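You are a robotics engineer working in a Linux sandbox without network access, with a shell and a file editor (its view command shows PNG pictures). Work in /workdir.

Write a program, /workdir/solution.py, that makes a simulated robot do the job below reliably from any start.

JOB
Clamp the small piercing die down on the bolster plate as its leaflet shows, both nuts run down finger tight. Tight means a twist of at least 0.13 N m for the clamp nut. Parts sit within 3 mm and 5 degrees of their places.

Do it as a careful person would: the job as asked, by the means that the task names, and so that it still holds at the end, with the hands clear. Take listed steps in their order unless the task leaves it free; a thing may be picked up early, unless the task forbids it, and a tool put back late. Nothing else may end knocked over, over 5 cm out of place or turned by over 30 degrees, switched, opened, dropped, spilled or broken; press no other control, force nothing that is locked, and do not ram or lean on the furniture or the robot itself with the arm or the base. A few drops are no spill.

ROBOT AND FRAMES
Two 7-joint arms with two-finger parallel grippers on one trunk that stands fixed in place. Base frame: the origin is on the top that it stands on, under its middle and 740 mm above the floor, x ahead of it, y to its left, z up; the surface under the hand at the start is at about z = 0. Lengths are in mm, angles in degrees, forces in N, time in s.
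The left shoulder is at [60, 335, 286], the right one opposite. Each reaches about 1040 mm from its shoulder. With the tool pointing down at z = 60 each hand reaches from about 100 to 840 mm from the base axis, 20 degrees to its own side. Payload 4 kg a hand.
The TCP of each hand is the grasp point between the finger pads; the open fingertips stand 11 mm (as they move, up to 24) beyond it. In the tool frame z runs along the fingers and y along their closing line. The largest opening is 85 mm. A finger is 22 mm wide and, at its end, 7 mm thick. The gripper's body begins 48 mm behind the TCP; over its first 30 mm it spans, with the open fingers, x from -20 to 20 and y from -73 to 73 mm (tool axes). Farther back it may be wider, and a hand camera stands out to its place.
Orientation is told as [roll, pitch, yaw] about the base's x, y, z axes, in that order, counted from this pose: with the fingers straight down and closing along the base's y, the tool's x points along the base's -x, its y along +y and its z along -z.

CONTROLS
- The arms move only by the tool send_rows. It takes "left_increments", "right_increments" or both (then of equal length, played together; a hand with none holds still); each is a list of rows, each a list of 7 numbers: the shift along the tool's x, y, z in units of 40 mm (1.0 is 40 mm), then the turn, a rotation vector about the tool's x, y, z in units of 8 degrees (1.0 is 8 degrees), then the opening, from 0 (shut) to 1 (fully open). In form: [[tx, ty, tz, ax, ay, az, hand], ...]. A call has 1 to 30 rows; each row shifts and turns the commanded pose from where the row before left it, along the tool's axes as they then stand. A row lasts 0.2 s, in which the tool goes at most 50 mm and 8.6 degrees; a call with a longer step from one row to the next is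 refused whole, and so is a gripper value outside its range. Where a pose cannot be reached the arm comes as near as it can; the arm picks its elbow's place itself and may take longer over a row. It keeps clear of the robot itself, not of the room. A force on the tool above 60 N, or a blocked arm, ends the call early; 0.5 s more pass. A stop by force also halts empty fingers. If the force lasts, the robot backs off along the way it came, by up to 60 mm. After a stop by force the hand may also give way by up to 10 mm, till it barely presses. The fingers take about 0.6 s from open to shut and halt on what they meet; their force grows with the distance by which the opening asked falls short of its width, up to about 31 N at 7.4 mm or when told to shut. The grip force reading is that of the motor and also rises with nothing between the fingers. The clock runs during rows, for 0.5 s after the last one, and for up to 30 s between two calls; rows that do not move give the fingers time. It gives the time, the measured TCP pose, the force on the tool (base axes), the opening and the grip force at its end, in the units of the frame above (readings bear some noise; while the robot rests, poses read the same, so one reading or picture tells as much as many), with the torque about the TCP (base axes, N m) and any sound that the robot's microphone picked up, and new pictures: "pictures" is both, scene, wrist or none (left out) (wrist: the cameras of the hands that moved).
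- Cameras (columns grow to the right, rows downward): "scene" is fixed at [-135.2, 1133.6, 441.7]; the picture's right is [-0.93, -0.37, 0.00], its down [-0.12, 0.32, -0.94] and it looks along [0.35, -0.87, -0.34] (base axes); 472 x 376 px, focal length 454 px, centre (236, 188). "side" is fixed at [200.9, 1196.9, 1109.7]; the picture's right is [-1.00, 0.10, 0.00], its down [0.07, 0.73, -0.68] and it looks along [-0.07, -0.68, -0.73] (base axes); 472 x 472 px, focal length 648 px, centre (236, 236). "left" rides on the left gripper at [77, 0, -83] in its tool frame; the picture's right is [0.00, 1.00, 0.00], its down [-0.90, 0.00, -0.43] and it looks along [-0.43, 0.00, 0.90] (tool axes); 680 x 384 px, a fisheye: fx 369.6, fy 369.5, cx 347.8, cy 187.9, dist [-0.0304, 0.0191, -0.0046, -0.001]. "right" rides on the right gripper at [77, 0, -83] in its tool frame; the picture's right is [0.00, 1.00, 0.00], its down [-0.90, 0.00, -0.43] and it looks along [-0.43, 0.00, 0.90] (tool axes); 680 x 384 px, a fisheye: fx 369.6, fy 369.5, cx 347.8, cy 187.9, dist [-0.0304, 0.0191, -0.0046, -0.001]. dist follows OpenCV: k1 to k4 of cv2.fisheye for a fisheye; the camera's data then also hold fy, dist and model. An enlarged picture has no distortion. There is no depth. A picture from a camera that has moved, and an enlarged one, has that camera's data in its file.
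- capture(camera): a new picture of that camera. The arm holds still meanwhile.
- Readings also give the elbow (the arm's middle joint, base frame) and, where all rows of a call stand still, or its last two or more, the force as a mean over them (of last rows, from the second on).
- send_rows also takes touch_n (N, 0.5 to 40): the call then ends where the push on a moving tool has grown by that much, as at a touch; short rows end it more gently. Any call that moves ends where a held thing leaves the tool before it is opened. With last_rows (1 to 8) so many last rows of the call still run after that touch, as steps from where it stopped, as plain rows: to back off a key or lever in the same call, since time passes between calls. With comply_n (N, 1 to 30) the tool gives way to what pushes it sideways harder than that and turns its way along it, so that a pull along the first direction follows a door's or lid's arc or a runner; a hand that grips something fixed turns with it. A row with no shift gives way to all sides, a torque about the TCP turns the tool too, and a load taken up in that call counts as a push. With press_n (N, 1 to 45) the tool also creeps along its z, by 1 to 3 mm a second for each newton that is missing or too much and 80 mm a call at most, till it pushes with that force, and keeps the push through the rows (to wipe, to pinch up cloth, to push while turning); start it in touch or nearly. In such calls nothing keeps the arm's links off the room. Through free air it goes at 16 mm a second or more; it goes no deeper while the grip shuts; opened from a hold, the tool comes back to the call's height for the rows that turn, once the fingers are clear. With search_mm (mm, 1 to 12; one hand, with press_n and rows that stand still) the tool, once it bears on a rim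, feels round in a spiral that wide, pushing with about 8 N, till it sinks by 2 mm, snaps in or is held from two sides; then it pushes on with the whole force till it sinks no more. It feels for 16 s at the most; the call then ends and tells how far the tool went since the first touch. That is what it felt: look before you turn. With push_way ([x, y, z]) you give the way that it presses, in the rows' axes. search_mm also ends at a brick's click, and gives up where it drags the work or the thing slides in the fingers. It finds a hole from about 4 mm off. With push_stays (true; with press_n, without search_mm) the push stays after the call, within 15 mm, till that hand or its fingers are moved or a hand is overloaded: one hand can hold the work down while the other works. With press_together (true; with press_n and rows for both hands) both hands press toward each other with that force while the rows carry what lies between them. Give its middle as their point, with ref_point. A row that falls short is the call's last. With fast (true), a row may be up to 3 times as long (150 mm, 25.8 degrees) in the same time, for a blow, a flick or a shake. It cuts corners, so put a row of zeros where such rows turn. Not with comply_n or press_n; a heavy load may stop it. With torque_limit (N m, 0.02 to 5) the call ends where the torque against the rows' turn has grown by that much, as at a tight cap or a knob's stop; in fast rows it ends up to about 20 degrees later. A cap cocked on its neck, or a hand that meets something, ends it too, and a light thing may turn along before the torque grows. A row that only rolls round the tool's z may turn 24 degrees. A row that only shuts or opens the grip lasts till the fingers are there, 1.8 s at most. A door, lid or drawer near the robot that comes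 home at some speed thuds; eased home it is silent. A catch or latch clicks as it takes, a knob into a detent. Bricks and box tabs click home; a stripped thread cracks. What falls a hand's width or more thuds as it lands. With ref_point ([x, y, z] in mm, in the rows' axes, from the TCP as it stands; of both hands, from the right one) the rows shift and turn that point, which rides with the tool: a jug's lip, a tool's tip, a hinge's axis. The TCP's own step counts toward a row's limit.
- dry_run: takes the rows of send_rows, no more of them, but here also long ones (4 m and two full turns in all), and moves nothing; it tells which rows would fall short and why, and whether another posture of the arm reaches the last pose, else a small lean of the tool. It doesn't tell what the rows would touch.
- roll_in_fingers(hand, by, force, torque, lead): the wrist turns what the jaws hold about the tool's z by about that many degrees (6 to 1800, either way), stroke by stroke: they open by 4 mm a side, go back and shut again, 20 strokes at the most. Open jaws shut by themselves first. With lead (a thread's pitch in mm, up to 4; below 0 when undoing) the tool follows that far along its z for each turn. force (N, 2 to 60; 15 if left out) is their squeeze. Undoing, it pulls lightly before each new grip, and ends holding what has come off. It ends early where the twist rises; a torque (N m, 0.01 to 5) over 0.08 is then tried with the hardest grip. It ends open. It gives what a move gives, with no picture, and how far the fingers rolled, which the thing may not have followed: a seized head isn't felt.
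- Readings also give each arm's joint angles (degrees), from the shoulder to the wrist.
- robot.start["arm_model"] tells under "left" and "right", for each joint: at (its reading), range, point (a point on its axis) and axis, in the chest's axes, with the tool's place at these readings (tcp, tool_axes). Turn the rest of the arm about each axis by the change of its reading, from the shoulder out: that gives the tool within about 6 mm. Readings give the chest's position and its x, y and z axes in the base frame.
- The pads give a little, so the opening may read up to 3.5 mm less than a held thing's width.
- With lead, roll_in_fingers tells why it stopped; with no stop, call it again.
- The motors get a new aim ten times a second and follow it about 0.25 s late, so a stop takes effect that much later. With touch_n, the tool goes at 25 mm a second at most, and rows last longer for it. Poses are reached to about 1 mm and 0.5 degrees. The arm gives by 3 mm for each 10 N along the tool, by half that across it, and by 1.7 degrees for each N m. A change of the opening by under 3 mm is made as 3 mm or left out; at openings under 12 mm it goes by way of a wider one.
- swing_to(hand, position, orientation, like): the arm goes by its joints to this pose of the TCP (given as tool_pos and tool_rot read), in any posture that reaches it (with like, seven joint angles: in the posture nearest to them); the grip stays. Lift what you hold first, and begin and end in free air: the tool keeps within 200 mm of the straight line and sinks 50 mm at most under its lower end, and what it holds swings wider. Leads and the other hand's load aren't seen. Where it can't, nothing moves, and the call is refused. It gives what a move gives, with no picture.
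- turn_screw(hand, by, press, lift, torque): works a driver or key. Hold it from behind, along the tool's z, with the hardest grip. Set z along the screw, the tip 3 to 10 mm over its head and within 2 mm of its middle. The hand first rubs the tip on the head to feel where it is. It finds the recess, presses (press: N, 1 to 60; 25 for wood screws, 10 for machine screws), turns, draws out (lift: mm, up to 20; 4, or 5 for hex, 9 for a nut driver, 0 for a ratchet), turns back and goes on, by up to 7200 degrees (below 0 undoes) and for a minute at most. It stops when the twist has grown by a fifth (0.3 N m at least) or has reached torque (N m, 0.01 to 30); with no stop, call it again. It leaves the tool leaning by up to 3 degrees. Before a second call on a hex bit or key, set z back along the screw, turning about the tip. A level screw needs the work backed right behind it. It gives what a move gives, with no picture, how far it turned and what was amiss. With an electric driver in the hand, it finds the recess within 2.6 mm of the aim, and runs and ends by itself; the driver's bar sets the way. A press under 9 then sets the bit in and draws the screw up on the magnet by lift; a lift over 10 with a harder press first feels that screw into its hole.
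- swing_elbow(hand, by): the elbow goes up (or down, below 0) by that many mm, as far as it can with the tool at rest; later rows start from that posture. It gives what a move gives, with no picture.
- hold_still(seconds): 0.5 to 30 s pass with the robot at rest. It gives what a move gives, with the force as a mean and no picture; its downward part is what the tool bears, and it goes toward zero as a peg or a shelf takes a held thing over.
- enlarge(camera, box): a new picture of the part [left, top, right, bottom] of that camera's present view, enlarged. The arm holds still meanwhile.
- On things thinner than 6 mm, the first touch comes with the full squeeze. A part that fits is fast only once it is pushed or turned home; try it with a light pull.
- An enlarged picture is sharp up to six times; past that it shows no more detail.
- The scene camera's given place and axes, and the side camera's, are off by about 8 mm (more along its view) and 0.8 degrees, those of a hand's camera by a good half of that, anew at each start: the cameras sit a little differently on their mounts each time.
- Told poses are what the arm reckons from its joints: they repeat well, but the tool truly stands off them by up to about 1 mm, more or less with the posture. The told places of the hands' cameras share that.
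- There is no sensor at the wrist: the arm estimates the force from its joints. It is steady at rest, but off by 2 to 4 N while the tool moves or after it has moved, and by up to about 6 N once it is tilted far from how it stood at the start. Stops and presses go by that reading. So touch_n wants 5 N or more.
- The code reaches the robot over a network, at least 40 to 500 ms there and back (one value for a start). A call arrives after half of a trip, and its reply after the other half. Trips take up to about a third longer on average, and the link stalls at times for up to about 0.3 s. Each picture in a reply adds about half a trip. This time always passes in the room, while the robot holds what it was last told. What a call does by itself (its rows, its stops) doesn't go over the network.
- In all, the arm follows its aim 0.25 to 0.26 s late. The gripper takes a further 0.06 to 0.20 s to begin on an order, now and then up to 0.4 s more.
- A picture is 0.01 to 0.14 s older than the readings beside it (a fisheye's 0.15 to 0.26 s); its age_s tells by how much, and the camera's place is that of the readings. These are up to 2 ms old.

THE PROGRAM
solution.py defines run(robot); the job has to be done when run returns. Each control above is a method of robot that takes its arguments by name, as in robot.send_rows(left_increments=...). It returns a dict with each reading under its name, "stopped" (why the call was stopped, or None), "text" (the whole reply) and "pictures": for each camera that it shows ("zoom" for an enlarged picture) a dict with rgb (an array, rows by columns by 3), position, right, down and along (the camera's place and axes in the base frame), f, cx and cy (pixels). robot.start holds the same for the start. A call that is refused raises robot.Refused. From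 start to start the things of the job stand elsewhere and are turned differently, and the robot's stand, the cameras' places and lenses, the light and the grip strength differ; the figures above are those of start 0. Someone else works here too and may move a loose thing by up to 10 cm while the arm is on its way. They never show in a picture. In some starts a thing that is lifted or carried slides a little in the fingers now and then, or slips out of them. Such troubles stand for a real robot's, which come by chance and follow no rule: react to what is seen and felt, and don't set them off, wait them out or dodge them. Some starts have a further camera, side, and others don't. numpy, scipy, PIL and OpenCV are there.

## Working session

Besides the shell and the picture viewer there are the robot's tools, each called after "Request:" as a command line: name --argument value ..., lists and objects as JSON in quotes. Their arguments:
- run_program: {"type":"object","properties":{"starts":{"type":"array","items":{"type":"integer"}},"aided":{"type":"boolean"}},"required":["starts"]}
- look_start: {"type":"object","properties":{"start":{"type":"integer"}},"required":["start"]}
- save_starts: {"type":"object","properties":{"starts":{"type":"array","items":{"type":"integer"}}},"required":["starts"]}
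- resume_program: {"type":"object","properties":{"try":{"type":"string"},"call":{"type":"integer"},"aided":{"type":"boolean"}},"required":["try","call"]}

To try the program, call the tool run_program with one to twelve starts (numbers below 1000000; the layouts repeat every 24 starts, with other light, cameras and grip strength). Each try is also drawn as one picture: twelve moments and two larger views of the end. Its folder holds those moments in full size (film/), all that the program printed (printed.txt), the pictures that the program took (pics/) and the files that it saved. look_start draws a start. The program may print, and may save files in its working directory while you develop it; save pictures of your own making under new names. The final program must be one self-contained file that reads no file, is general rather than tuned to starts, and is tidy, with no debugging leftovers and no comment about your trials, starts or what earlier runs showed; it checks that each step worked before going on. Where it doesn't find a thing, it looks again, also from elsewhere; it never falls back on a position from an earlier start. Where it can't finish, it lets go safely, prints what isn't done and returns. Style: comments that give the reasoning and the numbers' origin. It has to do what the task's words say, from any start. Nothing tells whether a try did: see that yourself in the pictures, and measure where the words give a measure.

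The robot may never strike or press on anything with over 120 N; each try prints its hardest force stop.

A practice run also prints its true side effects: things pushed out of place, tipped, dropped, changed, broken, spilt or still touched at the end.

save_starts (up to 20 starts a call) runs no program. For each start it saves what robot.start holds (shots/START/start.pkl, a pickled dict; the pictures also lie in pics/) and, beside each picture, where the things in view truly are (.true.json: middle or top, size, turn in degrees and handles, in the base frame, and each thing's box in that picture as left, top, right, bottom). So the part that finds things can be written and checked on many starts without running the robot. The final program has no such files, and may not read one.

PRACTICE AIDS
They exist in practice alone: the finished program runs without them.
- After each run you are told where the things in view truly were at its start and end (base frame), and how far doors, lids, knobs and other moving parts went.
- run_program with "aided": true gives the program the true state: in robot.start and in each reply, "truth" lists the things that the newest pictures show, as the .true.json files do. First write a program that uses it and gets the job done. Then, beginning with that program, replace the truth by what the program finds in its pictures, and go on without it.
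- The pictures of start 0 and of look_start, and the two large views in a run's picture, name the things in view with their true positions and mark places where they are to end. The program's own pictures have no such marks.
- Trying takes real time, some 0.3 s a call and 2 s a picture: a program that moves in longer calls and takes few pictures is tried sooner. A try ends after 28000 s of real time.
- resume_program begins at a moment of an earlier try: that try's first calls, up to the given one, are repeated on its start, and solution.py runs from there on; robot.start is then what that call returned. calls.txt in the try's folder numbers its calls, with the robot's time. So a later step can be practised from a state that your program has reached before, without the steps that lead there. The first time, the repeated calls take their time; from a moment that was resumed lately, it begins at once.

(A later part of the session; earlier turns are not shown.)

Request:
run_program --starts '[1,7,14,17,19,23]' --aided true

```text
start 1: the program ran to its end; ended at 40 s after 17 calls; force stops 0; side effects: none; picture: runs/011_start1/film.png
truly, at the start (base frame, mm): piercing die middle [301.0, 481.0, 15.0], turned -155.0 degrees; riser block middle [561.0, 433.0, 13.0], turned -116.0 degrees; heel block middle [200.0, 210.0, 19.0], turned -97.0 degrees; hairpin strap middle [170.0, 113.0, 6.0], turned -47.0 degrees; clamp washer middle [305.0, -55.0, 15.0], turned -97.0 degrees; riser block middle [169.0, 374.0, 13.0], turned 5.0 degrees; heel block middle [424.0, 525.0, 19.0], turned 154.0 degrees; hairpin strap middle [395.0, -132.0, 6.0], turned -45.0 degrees; clamp washer middle [299.0, -109.0, 15.0], turned -97.0 degrees; clamp nut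 middle [250.0, -209.0, 9.0], turned -128.0 degrees; clamp nut middle [175.0, 5.0, 9.0], turned 171.0 degrees; washer rest middle [302.0, -82.0, 6.0], turned -97.0 degrees; clamping leaflet middle [630.0, 141.0, 133.0], turned -91.0 degrees; trial blank middle [331.0, -305.0, 40.0], turned -90.0 degrees; blank stand middle [346.0, -305.0, 20.0], turned -90.0 degrees
truly, at the end (base frame, mm): piercing die middle [301.0, 481.0, 15.0], turned -155.0 degrees; riser block middle [561.0, 433.0, 13.0], turned -116.0 degrees; heel block middle [200.0, 210.0, 19.0], turned -97.0 degrees; hairpin strap middle [170.0, 113.0, 6.0], turned -47.0 degrees; clamp washer middle [305.0, -55.0, 15.0], turned -97.0 degrees; riser block middle [169.0, 374.0, 13.0], turned 5.0 degrees; heel block middle [424.0, 525.0, 19.0], turned 154.0 degrees; hairpin strap middle [395.0, -132.0, 6.0], turned -45.0 degrees; clamp washer middle [299.0, -109.0, 15.0], turned -97.0 degrees; clamp nut middle [250.0, -209.0, 9.0], turned -128.0 degrees; clamp nut middle [175.0, 5.0, 9.0], turned 171.0 degrees; clamping leaflet middle [630.0, 141.0, 133.0], turned -91.0 degrees; washer rest middle [302.0, -82.0, 6.0], turned -97.0 degrees

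start 7: the program ran to its end; ended at 35 s after 17 calls; force stops 0; side effects: none; picture: runs/011_start7/film.png
truly, at the start (base frame, mm): piercing die middle [215.0, 454.0, 15.0], turned -20.0 degrees; riser block middle [188.0, 348.0, 13.0], turned -21.0 degrees; heel block middle [422.0, 606.0, 19.0], turned 96.0 degrees; hairpin strap middle [171.0, -9.0, 6.0], turned -147.0 degrees; clamp washer middle [303.0, 4.0, 15.0], turned -82.0 degrees; riser block middle [425.0, 455.0, 13.0], turned 93.0 degrees; heel block middle [358.0, 575.0, 19.0], turned 105.0 degrees; hairpin strap middle [409.0, -67.0, 6.0], turned 2.0 degrees; clamp washer middle [310.0, -50.0, 15.0], turned -82.0 degrees; clamp nut middle [450.0, 153.0, 9.0], turned -129.0 degrees; clamp nut middle [322.0, -121.0, 9.0], turned 34.0 degrees; washer rest middle [307.0, -23.0, 6.0], turned -82.0 degrees; light switch rocker middle [734.0, 500.0, 503.0], turned to 7.0 degrees (shut -7.0, open 7.0); trial blank middle [331.0, -255.0, 40.0], turned -90.0 degrees; blank stand middle [346.0, -255.0, 20.0], turned -90.0 degrees; clamping leaflet middle [607.0, 255.0, 133.0], turned -84.0 degrees
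truly, at the end (base frame, mm): piercing die middle [215.0, 454.0, 15.0], turned -20.0 degrees; riser block middle [188.0, 348.0, 13.0], turned -21.0 degrees; heel block middle [422.0, 606.0, 19.0], turned 96.0 degrees; hairpin strap middle [171.0, -9.0, 6.0], turned -147.0 degrees; clamp washer middle [303.0, 4.0, 15.0], turned -82.0 degrees; riser block middle [425.0, 455.0, 13.0], turned 93.0 degrees; heel block middle [358.0, 575.0, 19.0], turned 105.0 degrees; hairpin strap middle [409.0, -67.0, 6.0], turned 2.0 degrees; clamp washer middle [310.0, -50.0, 15.0], turned -82.0 degrees; clamp nut middle [450.0, 153.0, 9.0], turned -129.0 degrees; clamp nut middle [322.0, -121.0, 9.0], turned 34.0 degrees; clamping leaflet middle [607.0, 255.0, 133.0], turned -84.0 degrees; washer rest middle [307.0, -23.0, 6.0], turned -82.0 degrees
truly, parts that move: light switch rocker turns from -7 (shut) to 7 (open) degrees: 7 at the start, 7 to 7 on the way, 7 at the end

start 14: the program ran to its end; ended at 39 s after 17 calls; force stops 0; side effects: none; picture: runs/011_start14/film.png
truly, at the start (base frame, mm): piercing die middle [72.0, 200.0, 15.0], turned 138.0 degrees; riser block middle [286.0, 352.0, 13.0], turned 89.0 degrees; heel block middle [262.0, 445.0, 19.0], turned -104.0 degrees; hairpin strap middle [381.0, -18.0, 6.0], turned -1.0 degrees; clamp washer middle [282.0, -117.0, 15.0], turned -61.0 degrees; riser block middle [267.0, 601.0, 13.0], turned 127.0 degrees; heel block middle [160.0, 342.0, 19.0], turned 17.0 degrees; hairpin strap middle [374.0, -167.0, 6.0], turned 93.0 degrees; clamp washer middle [308.0, -164.0, 15.0], turned -61.0 degrees; clamp nut middle [178.0, -23.0, 9.0], turned -5.0 degrees; clamp nut middle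 [145.0, 69.0, 9.0], turned -87.0 degrees; clamping leaflet middle [550.0, 192.0, 133.0], turned -91.0 degrees; light switch rocker middle [685.0, 450.0, 503.0], turned to 7.0 degrees (shut -7.0, open 7.0); washer rest middle [295.0, -140.0, 6.0], turned -61.0 degrees
truly, at the end (base frame, mm): piercing die middle [72.0, 200.0, 15.0], turned 138.0 degrees; riser block middle [286.0, 352.0, 13.0], turned 89.0 degrees; heel block middle [262.0, 445.0, 19.0], turned -104.0 degrees; hairpin strap middle [381.0, -18.0, 6.0], turned -1.0 degrees; clamp washer middle [282.0, -117.0, 15.0], turned -61.0 degrees; riser block middle [267.0, 601.0, 13.0], turned 127.0 degrees; heel block middle [160.0, 342.0, 19.0], turned 17.0 degrees; hairpin strap middle [374.0, -167.0, 6.0], turned 93.0 degrees; clamp washer middle [308.0, -164.0, 15.0], turned -61.0 degrees; clamp nut middle [178.0, -23.0, 9.0], turned -5.0 degrees; clamp nut middle [145.0, 69.0, 9.0], turned -87.0 degrees; clamping leaflet middle [550.0, 192.0, 133.0], turned -91.0 degrees; washer rest middle [295.0, -140.0, 6.0], turned -61.0 degrees
truly, parts that move: light switch rocker turns from -7 (shut) to 7 (open) degrees: 7 at the start, 7 to 7 on the way, 7 at the end

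start 17: the program ran to its end; ended at 36 s after 17 calls; force stops 0; side effects: none; picture: runs/011_start17/film.png
truly, at the start (base frame, mm): piercing die middle [215.0, 281.0, 15.0], turned 107.0 degrees; riser block middle [282.0, 450.0, 13.0], turned -61.0 degrees; heel block middle [185.0, 395.0, 19.0], turned -34.0 degrees; hairpin strap middle [369.0, -32.0, 6.0], turned -83.0 degrees; clamp washer middle [218.0, 69.0, 15.0], turned -118.0 degrees; riser block middle [380.0, 568.0, 13.0], turned 8.0 degrees; heel block middle [532.0, 485.0, 19.0], turned -158.0 degrees; hairpin strap middle [451.0, 46.0, 6.0], turned -88.0 degrees; clamp washer middle [193.0, 21.0, 15.0], turned -118.0 degrees; clamp nut middle [442.0, 228.0, 9.0], turned -122.0 degrees; clamp nut middle [189.0, -105.0, 9.0], turned -7.0 degrees; clamping leaflet middle [595.0, 192.0, 133.0], turned -92.0 degrees; washer rest middle [205.0, 45.0, 6.0], turned -118.0 degrees; side gauge middle [509.0, -240.0, 4.0], turned 0.0 degrees; trial blank middle [331.0, -255.0, 40.0], turned -90.0 degrees; blank stand middle [346.0, -255.0, 20.0], turned -90.0 degrees
truly, at the end (base frame, mm): piercing die middle [215.0, 281.0, 15.0], turned 107.0 degrees; riser block middle [282.0, 450.0, 13.0], turned -61.0 degrees; heel block middle [185.0, 395.0, 19.0], turned -34.0 degrees; hairpin strap middle [369.0, -32.0, 6.0], turned -83.0 degrees; clamp washer middle [218.0, 69.0, 15.0], turned -118.0 degrees; riser block middle [380.0, 568.0, 13.0], turned 8.0 degrees; heel block middle [532.0, 485.0, 19.0], turned -158.0 degrees; hairpin strap middle [451.0, 46.0, 6.0], turned -88.0 degrees; clamp washer middle [193.0, 21.0, 15.0], turned -118.0 degrees; clamp nut middle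 [442.0, 228.0, 9.0], turned -122.0 degrees; clamp nut middle [189.0, -105.0, 9.0], turned -7.0 degrees; clamping leaflet middle [595.0, 192.0, 133.0], turned -92.0 degrees; washer rest middle [205.0, 45.0, 6.0], turned -118.0 degrees

start 19: the program ran to its end; ended at 34 s after 17 calls; force stops 0; side effects: none; picture: runs/011_start19/film.png
truly, at the start (base frame, mm): piercing die middle [179.0, 355.0, 15.0], turned 120.0 degrees; riser block middle [413.0, 536.0, 13.0], turned 72.0 degrees; heel block middle [247.0, 547.0, 19.0], turned -19.0 degrees; hairpin strap middle [165.0, 62.0, 6.0], turned -41.0 degrees; clamp washer middle [335.0, -2.0, 15.0], turned -57.0 degrees; riser block middle [93.0, 479.0, 13.0], turned -89.0 degrees; heel block middle [458.0, 259.0, 19.0], turned -81.0 degrees; hairpin strap middle [448.0, 3.0, 6.0], turned -88.0 degrees; clamp washer middle [365.0, -47.0, 15.0], turned -57.0 degrees; clamp nut middle [468.0, 211.0, 9.0], turned -91.0 degrees; clamp nut middle [527.0, -124.0, 9.0], turned -113.0 degrees; washer rest middle [350.0, -25.0, 6.0], turned -57.0 degrees; light switch rocker middle [735.0, 500.0, 503.0], turned to 7.0 degrees (shut -7.0, open 7.0); clamping leaflet middle [617.0, 160.0, 133.0], turned -87.0 degrees; trial blank middle [331.0, -255.0, 40.0], turned -90.0 degrees; blank stand middle [346.0, -255.0, 20.0], turned -90.0 degrees
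truly, at the end (base frame, mm): piercing die middle [179.0, 355.0, 15.0], turned 120.0 degrees; riser block middle [413.0, 536.0, 13.0], turned 72.0 degrees; heel block middle [247.0, 547.0, 19.0], turned -19.0 degrees; hairpin strap middle [165.0, 62.0, 6.0], turned -41.0 degrees; clamp washer middle [335.0, -2.0, 15.0], turned -57.0 degrees; riser block middle [93.0, 479.0, 13.0], turned -89.0 degrees; heel block middle [458.0, 259.0, 19.0], turned -81.0 degrees; hairpin strap middle [448.0, 3.0, 6.0], turned -88.0 degrees; clamp washer middle [365.0, -47.0, 15.0], turned -57.0 degrees; clamp nut middle [468.0, 211.0, 9.0], turned -91.0 degrees; clamp nut middle [527.0, -124.0, 9.0], turned -113.0 degrees; clamping leaflet middle [617.0, 160.0, 133.0], turned -87.0 degrees; washer rest middle [350.0, -25.0, 6.0], turned -57.0 degrees
truly, parts that move: light switch rocker turns from -7 (shut) to 7 (open) degrees: 7 at the start, 7 to 7 on the way, 7 at the end

start 23: the program ran to its end; ended at 36 s after 17 calls; force stops 0; side effects: none; picture: runs/011_start23/film.png
truly, at the start (base frame, mm): piercing die middle [355.0, 569.0, 15.0], turned -176.0 degrees; riser block middle [169.0, 413.0, 13.0], turned -126.0 degrees; heel block middle [299.0, 453.0, 19.0], turned -65.0 degrees; hairpin strap middle [193.0, 163.0, 6.0], turned -40.0 degrees; clamp washer middle [316.0, -16.0, 15.0], turned -79.0 degrees; riser block middle [212.0, 287.0, 13.0], turned -131.0 degrees; heel block middle [504.0, 484.0, 19.0], turned -104.0 degrees; hairpin strap middle [472.0, -94.0, 6.0], turned -140.0 degrees; clamp washer middle [326.0, -69.0, 15.0], turned -79.0 degrees; clamp nut middle [114.0, 24.0, 9.0], turned 48.0 degrees; clamp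 nut middle [38.0, 88.0, 9.0], turned -119.0 degrees; washer rest middle [321.0, -43.0, 6.0], turned -79.0 degrees; clamping leaflet middle [574.0, 215.0, 133.0], turned -92.0 degrees; light switch rocker middle [734.0, 500.0, 503.0], turned to 7.0 degrees (shut -7.0, open 7.0); trial blank middle [331.0, -255.0, 40.0], turned -90.0 degrees; blank stand middle [346.0, -255.0, 20.0], turned -90.0 degrees
truly, at the end (base frame, mm): piercing die middle [355.0, 569.0, 15.0], turned -176.0 degrees; riser block middle [169.0, 413.0, 13.0], turned -126.0 degrees; heel block middle [299.0, 453.0, 19.0], turned -65.0 degrees; hairpin strap middle [193.0, 163.0, 6.0], turned -40.0 degrees; clamp washer middle [316.0, -16.0, 15.0], turned -79.0 degrees; riser block middle [212.0, 287.0, 13.0], turned -131.0 degrees; heel block middle [504.0, 484.0, 19.0], turned -104.0 degrees; hairpin strap middle [472.0, -94.0, 6.0], turned -140.0 degrees; clamp washer middle [326.0, -69.0, 15.0], turned -79.0 degrees; clamp nut middle [114.0, 24.0, 9.0], turned 48.0 degrees; clamp nut middle [38.0, 88.0, 9.0], turned -119.0 degrees; clamping leaflet middle [574.0, 215.0, 133.0], turned -92.0 degrees; washer rest middle [321.0, -43.0, 6.0], turned -79.0 degrees
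truly, parts that move: light switch rocker turns from -7 (shut) to 7 (open) degrees: 7 at the start, 7 to 7 on the way, 7 at the end
```

```bash
cd /workdir && ls && wc -l src/*.py dev/*.py && cat src/a_geometry.py src/b_shapes.py
```

```text
dev
lay.py
pics
runs
shots
solution.py
src
start0
  133 src/a_geometry.py
  121 src/b_shapes.py
  203 src/c_vision.py
  185 src/d_arm.py
   44 src/e_bench.py
   50 dev/base.py
   15 dev/e1.py
   70 dev/geo.py
   47 dev/geo_b.py
   41 dev/geo_p.py
   10 dev/load.py
   14 dev/mont.py
   14 dev/t.py
   17 dev/tri.py
  964 total
"""Clamp the piercing die on the bolster plate, in the order of the leaflet.

Everything is found with the hand cameras by fitting the known outlines of the
parts to edges in the pictures.  Lengths are in mm, angles in degrees, forces
in N; a pose is a 4 x 4 matrix, in the base frame unless said otherwise.
"""
import cv2
import numpy as np
from scipy.spatial.transform import Rotation

inv, norm = np.linalg.inv, np.linalg.norm


class Trouble(Exception):
    """A step has not worked; the message says what was seen or felt."""


# ---------------------------------------------------------------- geometry

def pose(position=(0, 0, 0), rotation=np.eye(3)):
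    matrix = np.eye(4)
    matrix[:3, :3], matrix[:3, 3] = rotation, position
    return matrix


def turn(vector):
    return Rotation.from_rotvec(vector, degrees=True).as_matrix()


def turn_vector(rotation):
    return Rotation.from_matrix(rotation[:3, :3]).as_rotvec(degrees=True)


def flat(x=0.0, y=0.0, z=0.0, yaw=0.0):
    return pose((x, y, z), turn([0, 0, yaw]))


def nudge(six):
    """A small change of pose: three shifts and a rotation vector."""
    return pose(six[:3], turn(six[3:6]))


def raised(matrix, height):
    return flat(z=height) @ matrix


def apply(matrix, points):
    return np.asarray(points, float) @ matrix[:3, :3].T + matrix[:3, 3]


def yaw_of(matrix):
    return np.degrees(np.arctan2(matrix[1, 0], matrix[0, 0]))


def tilt_of(matrix):
    """Angle between the z axis of a pose and the vertical."""
    return np.degrees(np.arccos(min(1.0, abs(matrix[2, 2]))))


def apart(first, second):
    """Distance between two poses as seen from above."""
    return norm(first[:2, 3] - second[:2, 3])


def wrap(angle, period=360.0):
    return (angle + period / 2) % period - period / 2


# Outlines are arrays of rows [x, y, z, tx, ty, tz]: points with their tangents.

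def line(start, end, spacing=2.0):
    start, end = np.array(start, float), np.array(end, float)
    length = norm(end - start)
    count = max(1, round(length / spacing))
    points = start + np.outer((np.arange(count) + 0.5) / count, end - start)
    return np.c_[points, np.tile((end - start) / length, (count, 1))]


def arc(x, y, z, radius, first=0.0, last=360.0, spacing=1.2):
    count = round(np.radians(last - first) * radius / spacing)
    angle = np.radians(first + (last - first) * (np.arange(count) + 0.5) / count)
    cos, sin, zero = np.cos(angle), np.sin(angle), np.zeros(count)
    return np.c_[x + radius * cos, y + radius * sin, z + zero, -sin, cos, zero]


def polygon(corners, z, spacing=2.0):
    return np.vstack([line((*a, z), (*b, z), spacing)
                      for a, b in zip(corners, np.roll(corners, -1, axis=0))])


def oblong(half_x, half_y, cut=0.0):
    """Corners of a rectangle, anticlockwise, with its corners cut off if asked."""
    if not cut:
        return np.array([(half_x, half_y), (-half_x, half_y), (-half_x, -half_y), (half_x, -half_y)])
    half = [(half_x, half_y - cut), (half_x - cut, half_y), (cut - half_x, half_y), (-half_x, half_y - cut)]
    return np.vstack([half, -np.array(half)])


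def regular(radius, sides=16):
    angle = np.radians(np.arange(sides) * 360.0 / sides)
    return radius * np.c_[np.cos(angle), np.sin(angle)]


def prism(corners, bottom, top, at=(0, 0)):
    """A convex upright solid as rows [nx, ny, nz, d]; inside, n . p <= d."""
    corners = np.asarray(corners, float) + at
    side = np.roll(corners, -1, axis=0) - corners
    normals = side[:, ::-1] * [1, -1] / norm(side, axis=1)[:, None]
    walls = np.c_[normals, np.zeros(len(corners)), (normals * corners).sum(axis=1)]
    return np.vstack([walls, [0, 0, 1, top], [0, 0, -1, -bottom]])


def moved_solids(matrix, solids):
    moved = []
    for solid in solids:
        normals = solid[:, :3] @ matrix[:3, :3].T
        moved.append(np.c_[normals, solid[:, 3] + normals @ matrix[:3, 3]])
    return moved


def hidden(points, eye, solids, margin):
    """Which points an eye cannot see for the solids, each grown by the margin."""
    blocked = np.zeros(len(points), bool)
    for solid in solids:
        room = solid[:, 3] + margin - points @ solid[:, :3].T
        rate = (eye - points) @ solid[:, :3].T
        share = room / np.where(abs(rate) < 1e-9, 1e-9, rate)
        enters = np.where(rate <= -1e-9, share, 0).max(axis=1)
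        leaves = np.where(rate > -1e-9, share, 1).min(axis=1)
        blocked |= enters < leaves
    return blocked


# ---------------------------------------------------------------- the things

class Shape:
    """A thing in its own frame: origin under its middle, x along it, z up.

    edges   the outlines that show in a picture; those at the height `level` are searched for
    posts   upright cylinders (x, y, radius, bottom, top), whose outline depends on the eye
    solids  convex bodies that hide what lies behind them
    size    length, width and height
    period  the turn after which it looks the same (0: round)
    hue     the colour of its top, and `paint`, some points that have that colour
    grips   (direction of closing, width there) for each way to take it
    tip     height of the fingertips over its foot in a grip
    """

    def __init__(self, name, size, period, level, edges, solids, paint, hue="grey",
                 posts=(), grips=(), tip=0.0):
        self.name, self.size, self.period, self.level = name, np.array(size, float), period, level
        self.edges, self.solids, self.posts = np.vstack(edges), solids, posts
        self.hue, self.paint, self.grips, self.tip = hue, paint[:, :3], grips, tip
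        self.radius = norm(self.size[:2]) / 2 if period else self.size[0] / 2
        self.height = self.size[2]
        self.middle = np.array([0, 0, self.height / 2])
        self.box = np.array([[self.middle - self.size / 2, self.middle + self.size / 2]])

    def outline(self, eye):
        """The edges that an eye at this point of the thing's frame can see."""
        edges = [self.edges]
        for x, y, radius, bottom, top in self.posts:
            away = eye[:2] - (x, y)
            spread = np.arccos(min(1.0, radius / norm(away)))
            for angle in np.arctan2(away[1], away[0]) + np.array([spread, -spread]):
                foot = (x + radius * np.cos(angle), y + radius * np.sin(angle))
                edges.append(line((*foot, bottom), (*foot, top)))
        edges = np.vstack(edges)
        return edges[~hidden(edges[:, :3], eye, self.solids, -0.7)]

    def spheres(self, place):
        """Its top edges as spheres of no size, for keeping the hand clear of it."""
        points = apply(place, self.edges[self.edges[:, 2] > self.level - 2][::2, :3])
        return np.c_[points, np.zeros(len(points))]


# All sizes are those of the real parts.  Their edges are chamfered by about half
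# a millimetre, so the outlines of top faces lie that much inside the full size.
SIGNS = [(a, b) for a in (1, -1) for b in (1, -1)]
PLATE_TOP, DOWEL_TOP, STUD_TOP = 24.0, 62.0, 101.0
DOWEL_X, DOWEL_Y, STUD_X, RING_X = 36.0, 20.0, 82.0, 140.0
PITCH = 1.75                           # M12 studs

BOLSTER = Shape(
    "bolster plate", (340, 120, PLATE_TOP), 180, PLATE_TOP,
    edges=[polygon(oblong(169.3, 26.15) + (0, side * 33.15), PLATE_TOP, 4.0) for side in (1, -1)]
    + [arc(a * RING_X, 0, PLATE_TOP, radius, 90 * b - 62, 90 * b + 62, 2.5)
       for a, b in SIGNS for radius in (20.4, 23.55)]
    + [arc(a * DOWEL_X, b * DOWEL_Y, DOWEL_TOP, 2.3) for a, b in SIGNS]
    + [arc(a * STUD_X, 0, STUD_TOP, 4.95) for a in (1, -1)],
    solids=[prism(regular(4), PLATE_TOP, DOWEL_TOP - 3, (a * DOWEL_X, b * DOWEL_Y)) for a, b in SIGNS]
    + [prism(regular(6), PLATE_TOP, STUD_TOP - 1, (a * STUD_X, 0)) for a in (1, -1)],
    paint=polygon(oblong(100, 45), PLATE_TOP, 20),
    posts=[(a * DOWEL_X, b * DOWEL_Y, 3.95, PLATE_TOP + 4, DOWEL_TOP - 6) for a, b in SIGNS]
    + [(a * STUD_X, 0, 5.9, PLATE_TOP + 4, STUD_TOP - 3) for a in (1, -1)])

RISER = Shape(
    "riser block", (68, 22, 26), 180, 26,
    edges=[polygon(oblong(33.5, 10.5), 26)] + [arc(x, 0, 26, 4.95) for x in (20, -20)],
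    solids=[prism(oblong(34, 11), 0, 26)], paint=polygon(oblong(30, 7.5), 26, 5),
    grips=[(90, 22), (270, 22), (0, 68), (180, 68)], tip=8)

DIE = Shape(
    "piercing die", (124, 56, 29), 180, 12,
    edges=[polygon(oblong(61.7, 27.6, 3), 12), polygon(oblong(26.5, 24.5, 2), 29), arc(0, 0, 29, 8.2)]
    + [arc(a * DOWEL_X, b * DOWEL_Y, 12, 4.8) for a, b in SIGNS]
    + [arc(a * 18, b * 16, 29, 3.85) for a, b in SIGNS],
    solids=[prism(oblong(62, 28), 0, 12), prism(oblong(27, 25), 0, 29)],
    hue="yellow", paint=np.vstack([arc(x, 0, 12, 8, spacing=4) for x in (50, -50)]),
    grips=[(90, 50), (270, 50), (0, 54), (180, 54)], tip=14)      # by the block, over the shoe

HEEL = Shape(
    "heel block", (36, 36, 38), 0, 37,
    edges=[arc(0, 0, 37, 17.9), arc(0, 0, 1, 17.9)],
    solids=[prism(regular(18, 24), 0, 37)], posts=[(0, 0, 17.95, 3, 35)],
    hue="red", paint=arc(0, 0, 38, 12, spacing=4),
    grips=[(angle, 36) for angle in range(0, 360, 15)], tip=14)

STRAP = Shape(
    "hairpin strap", (110, 34, 12), 360, 12,                      # its bend is at +x
    edges=[edge for z, radius in ((12, 16.4), (12, 7.6), (0.5, 17), (0.5, 7))
           for edge in (arc(38, 0, z, radius, -90, 90, 2.0), line((-54.6, radius, z), (38, radius, z)),
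                        line((-54.6, -radius, z), (38, -radius, z)))]
    + [line((-54.6, side * 7.6, 12), (-54.6, side * 16.4, 12), 1.0) for side in (1, -1)],
    solids=[prism(oblong(49, 5), -1, 12, (-6, y)) for y in (12, -12)]
    + [prism(regular(5, 8), -1, 12, at) for at in arc(38, 0, 0, 12, -90, 90, 4)[:, :2]],
    paint=polygon(oblong(45, 12), 12, 10),
    grips=[(90, 34), (270, 34)], tip=2)

WASHER = Shape(
    "clamp washer", (32, 32, 6), 0, 6,
    edges=[arc(0, 0, 5.8, 15.7), arc(0, 0, 5.8, 6.85, spacing=0.8)],
    solids=[prism(regular(16, 24), 0, 6)], paint=arc(0, 0, 6, 11, spacing=4),
    grips=[(angle, 32) for angle in range(0, 360, 15)], tip=1)    # the strap must pass under the tips

NUT = Shape(
    "clamp nut", (22, 19, 18), 60, 18,                            # a corner is at +x
    edges=[polygon(regular(10.3, 6), 18, 1.2), arc(0, 0, 18, 7.4, spacing=0.8)],
    solids=[prism(regular(10.97, 6), 0, 17.4)], hue="yellow", paint=arc(0, 0, 18, 8.3, spacing=3),
    # Across the flats, or somewhat askew where there is no room for that.
    grips=[(angle, 21.94 * np.cos(np.radians(wrap(angle, 60)))) for angle in range(0, 360, 10) if angle % 60],
    tip=4)

# The sheet of the job next door overhangs its stand at the height of the hand's knuckles.
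BLANK = Shape(
    "trial blank", (185, 120, 41), 180, 41,
    edges=[polygon(oblong(92.5, 60), 41, 4.0)], solids=[prism(oblong(92.5, 60), 0, 41)],
    paint=polygon(oblong(70, 40), 41, 20))

# The washers lie on a ribbed rest; the leaflet is a board that leans back from its foot.
REST_TOP = 12.0
LEAFLET_WIDTH, LEAFLET_DEPTH, LEAFLET_HEIGHT = 420.0, 193.0, 265.0
```

```bash
cd /workdir && cat src/c_vision.py
```

```text
# ---------------------------------------------------------------- seeing

# Brightness, red against green and yellow against blue.  The bench is green and the
# steel is not, so the second finds edges where both are equally bright.
OPPONENTS = np.array([[0.58, 1.75, 0.5], [0.58, -1.75, 0.5], [0.58, 0.0, -1.0]], np.float32)


class Shot:
    """An enlarged picture (a plain pinhole view) and where the hand stood for it."""

    def __init__(self, picture, tool, mount, fingers):
        self.rgb = picture["rgb"].astype(np.float32)
        # The lens blurs light, not pixel values: only in linear light is an edge where it is steepest.
        self.light = cv2.GaussianBlur((self.rgb / 255) ** 2.2, (0, 0), 1.0) @ OPPONENTS
        self.focal = picture["f"]
        self.centre = np.array([picture["cx"], picture["cy"]]) - 0.5    # counted from pixel middles
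        self.tool, self.mount = tool, mount
        self.screens = moved_solids(tool, fingers)      # whatever is known to block the view

    @property
    def camera(self):
        return self.tool @ self.mount

    def pixels(self, seen):
        """Pixels of points given in the camera's frame."""
        return self.centre + self.focal * seen[..., :2] / np.maximum(seen[..., 2:], 1.0)

    def inside(self, pixels, border):
        return ((pixels > border) & (pixels < np.array(self.rgb.shape[1::-1]) - 1 - border)).all(axis=-1)

    def grain(self, point):
        """Millimetres to a pixel at a point."""
        return max(apply(inv(self.camera), point)[2], 60.0) / self.focal

    def plan_view(self, level, low, high, step):
        """The picture laid out on a level plane (rows along y), and where that is valid."""
        x, y = np.meshgrid(np.arange(low[0], high[0], step), np.arange(low[1], high[1], step))
        points = np.dstack([x, y, np.full(x.shape, level)])
        pixels = self.pixels(apply(inv(self.camera), points)).astype(np.float32)
        blur = max(0.6, 0.45 * step / self.grain(points[len(x) // 2, x.shape[1] // 2]))
        view = cv2.remap(cv2.GaussianBlur(self.rgb, (0, 0), blur), pixels, None, cv2.INTER_LINEAR)
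        some = points[::4, ::4]
        free = ~hidden(some.reshape(-1, 3), self.camera[:3, 3], self.screens, 1.5).reshape(some.shape[:2])
        free = np.kron(free, np.ones((4, 4), bool))[:len(x), :x.shape[1]]
        return view, free & self.inside(pixels, 2) & (norm(points - self.camera[:3, 3], axis=2) < 620)

    def hues(self, points):
        """The colour at each point that is in view: "red", "yellow" or "grey"."""
        pixels = self.pixels(apply(inv(self.camera), points))
        pixels = pixels[self.inside(pixels, 0) & ~hidden(points, self.camera[:3, 3], self.screens, 0)]
        red, green, blue = np.log(self.rgb[tuple(np.round(pixels[:, ::-1]).astype(int).T)] + 6).T
        # Red paint has over twice as much red as green, brass and yellow paint twice as
        # much green as blue; no colour cast comes near half of that.
        return np.where(red - green > 0.6, "red", np.where(green - blue > 0.4, "yellow", "grey"))

    def edges_across(self, pixels, normals, reach):
        """Along each normal: the offset in pixels of the best edge within reach, and its strength."""
        offsets = np.arange(-reach - 1, reach + 1.01, 0.5)
        tangents = normals[:, ::-1] * [1, -1]
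        across = pixels[:, None] + normals[:, None] * offsets[:, None]
        profile = np.mean([cv2.remap(self.light, (across + k * tangents[:, None]).astype(np.float32),
                                     None, cv2.INTER_CUBIC) for k in (-2, 0, 2)], axis=0)
        slope = norm(profile[:, 2:] - profile[:, :-2], axis=2)
        before, middle, after = slope[:, :-2], slope[:, 1:-1], slope[:, 2:]
        # Steps are weighed against the brightness, so that edges in shadow count too.
        peaks = middle * ((middle > before) & (middle >= after)) / (abs(profile[:, 2:-2, 0]) + 0.01) ** 0.75
        offsets = offsets[2:-2]
        best = np.arange(len(peaks)), np.argmax(peaks * np.exp(-(offsets / reach) ** 2), axis=1)
        bend = np.minimum(before[best] - 2 * middle[best] + after[best], -1e-9)
        return offsets[best[1]] + np.clip(0.25 * (before[best] - after[best]) / bend, -0.5, 0.5), peaks[best]


def edge_field(view, valid):
    """Edge directions as doubled angles: unit length at clear edges of either sign, else short.

    Steel shows dark or bright as the glare falls, so only directions can be relied on.
    """
    image = np.log(view + 12) @ OPPONENTS
    dx, dy = (cv2.Sobel(image, cv2.CV_32F, *order) / 8 for order in ((1, 0), (0, 1)))
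    field = np.dstack([(dx * dx - dy * dy).sum(axis=2), 2 * (dx * dy).sum(axis=2)])
    power = norm(field, axis=2)
    valid = cv2.erode(valid.astype(np.uint8), np.ones((3, 3))) > 0
    floor = max(6 * np.median(power[valid]), 4e-4) if valid.any() else 1.0     # well over the grain
    return (field * (valid / (power + floor))[..., None]).astype(np.float32)


def search(shot, shape, low, high, step, floor=0.0, count=4):
    """The best places of an upright shape with its middle between two corners: [(score, pose)]."""
    pad = int(shape.radius / step) + 3
    low, high = np.array(low, float), np.array(high, float)
    field = edge_field(*shot.plan_view(floor + shape.level, low - pad * step, high + pad * step, step))
    edges = shape.edges[abs(shape.edges[:, 2] - shape.level) < 0.5]
    # Each turn tried moves the far end by at most two grid steps from the one before.
    turns = np.linspace(0, shape.period, int(np.radians(shape.period) * shape.radius / (2 * step)) + 1, False)
    score = np.full(np.array(field.shape[:2]) - 2 * pad, -1.0, np.float32)
    yaws, found = np.zeros_like(score), []
    for yaw in turns:
        points, tangents = apply(flat(yaw=yaw), edges[:, :3]), apply(flat(yaw=yaw), edges[:, 3:])
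        doubled = 2 * np.arctan2(tangents[:, 0], -tangents[:, 1])
        template = np.zeros((2 * pad + 1, 2 * pad + 1, 2), np.float32)
        cells = np.round(points[:, :2] / step).astype(int) + pad
        np.add.at(template, (cells[:, 1], cells[:, 0]), np.c_[np.cos(doubled), np.sin(doubled)] / len(edges))
        match = cv2.matchTemplate(field, template, cv2.TM_CCORR)
        yaws[match > score] = yaw
        score = np.maximum(score, match)
    for _ in range(count):
        row, column = np.unravel_index(np.argmax(score), score.shape)
        found.append((float(score[row, column]), flat(*(low + step * np.array([column, row])), floor,
                                                      yaws[row, column])))
        cv2.circle(score, (int(column), int(row)), int(0.45 * shape.size[1] / step) + 1, -1.0, -1)
    return found


def align(shots, shape, arrange, spread, reaches):
    """Fit a shape's outline to the edges in some shots.

    arrange(x, shot) gives the poses of thing and camera for the unknowns x, which start
    at zero and are expected within `spread`.  Edges are sought within each of the
    `reaches` (mm) in turn.  Returns x and the share of the outline that found an edge.
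    """
    spread = np.array(spread, float)
    x = np.zeros(len(spread))

    def project(x, shot, points):
        thing, camera = arrange(x, shot)
        return shot.pixels(apply(inv(camera) @ thing, points))

    for reach in reaches:
        slopes, misses, scales, tried = [], [], [], 0
        for shot in shots:
            thing, camera = arrange(x, shot)
            edges = shape.outline(apply(inv(thing), camera[:3, 3]))
            grain = shot.grain(apply(thing, shape.middle))
            span = float(np.ceil(max(2.0, reach / grain)))
            edges = edges[shot.inside(project(x, shot, edges[:, :3]), span + 4)
                          & ~hidden(apply(thing, edges[:, :3]), camera[:3, 3], shot.screens, 0.6)]
            if not len(edges):
                continue
            pixels = project(x, shot, edges[:, :3])
            normals = (project(x, shot, edges[:, :3] + 0.1 * edges[:, 3:]) - pixels)[:, ::-1] * [1, -1]
            normals /= norm(normals, axis=1)[:, None] + 1e-9
            offset, strength = shot.edges_across(pixels, normals, span)
            clear = strength > 0.03
            slope = [((project(x + 0.01 * unit, shot, edges[:, :3]) - pixels) * normals).sum(axis=1) * 100
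                     for unit in np.eye(len(x))]
            # An edge is good to half a pixel or half its chamfer, whichever is more.
            noise = max(0.5, 0.25 / grain)
            slopes.append(np.transpose(slope)[clear] / noise)
            misses.append(offset[clear] / noise)
            scales.append(np.full(clear.sum(), max(1.0, span / noise / 3)))
            tried += len(edges)
        if tried < 12:
            return x, 0.0
        slopes, misses, scales = np.vstack(slopes), np.concatenate(misses), np.concatenate(scales)
        change = np.zeros(len(x))
        for _ in range(6):
            # Outliers fade out, and neighbours err alike, so about eight points count as one.
            weight = 1 / (1 + ((misses - slopes @ change) / scales) ** 2) ** 2 / (8 * scales ** 2)
            change = np.linalg.solve(slopes.T * weight @ slopes + np.diag(spread ** -2.0),
                                     slopes.T * weight @ misses - x / spread ** 2)
        x = x + change
    return x, float((abs(misses - slopes @ change) < 1.8).sum() / tried)


def refine(shots, shape, guess, spread, reaches=(3, 2, 1.2, 0.8)):
    """The pose of a thing near a guess, and the share of its outline that was seen there."""
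    middle = pose(shape.middle)
    x, share = align(shots, shape, lambda x, shot: (guess @ middle @ nudge(x) @ inv(middle), shot.camera),
                     spread, reaches)
    return guess @ middle @ nudge(x) @ inv(middle), share


ON_TABLE = (3, 3, 0.01, 0.01, 0.01, 4)      # spread of a pose that is known to stand level


def right_colour(shot, shape, place):
    """Whether a thing there has the shape's colour, and a coloured one ends where it should."""
    own = shot.hues(apply(place, shape.paint))
    if not len(own) or (own == shape.hue).mean() < 0.6:
        return False
    around = shot.hues(apply(place, arc(0, 0, shape.level, 1.6 * shape.radius + 6, spacing=6)[:, :3]))
    return shape.hue == "grey" or (around == shape.hue).sum() < 0.4 * len(around)


def find_leaflet(shots):
    """The middle of the leaflet's foot, x pointing behind it: a white strip that ends at dark bench."""
    step, pad = 3.0, np.array([24, 90])
    low, high = np.array([400.0, 0.0]), np.array([620.0, 420.0])
    views = [shot.plan_view(2.0, low - pad * step, high + pad * step, step) for shot in shots]
    white = sum(valid * np.clip(np.log(view.min(axis=2) / 60 + 0.01), 0, 0.8) for view, valid in views)
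    white = (white / np.maximum(sum(valid for _, valid in views), 1)).astype(np.float32)
    grid = np.dstack(np.meshgrid(*(step * np.arange(-n, n + 1) for n in pad), 0))
    best = (-np.inf, None)
    for yaw in np.arange(-14, 14.1, 1.0):
        x, y, _ = np.moveaxis(abs(apply(flat(yaw=-yaw), grid) * [1, 1, 0] + [100, 0, 0]), 2, 0)
        behind, before, within = abs(x - 106) < 5, abs(x - 94) < 5, y < LEAFLET_WIDTH / 2
        template = (behind & within) * 1.0 - (before & within) - (behind & ~within & (y < 250))
        _, score, _, cell = cv2.minMaxLoc(cv2.matchTemplate(
            white, (template / (behind & within).sum()).astype(np.float32), cv2.TM_CCORR))
        best = max(best, (score, flat(*(low + step * np.array(cell)), 0, yaw)), key=lambda pair: pair[0])
    return best
```

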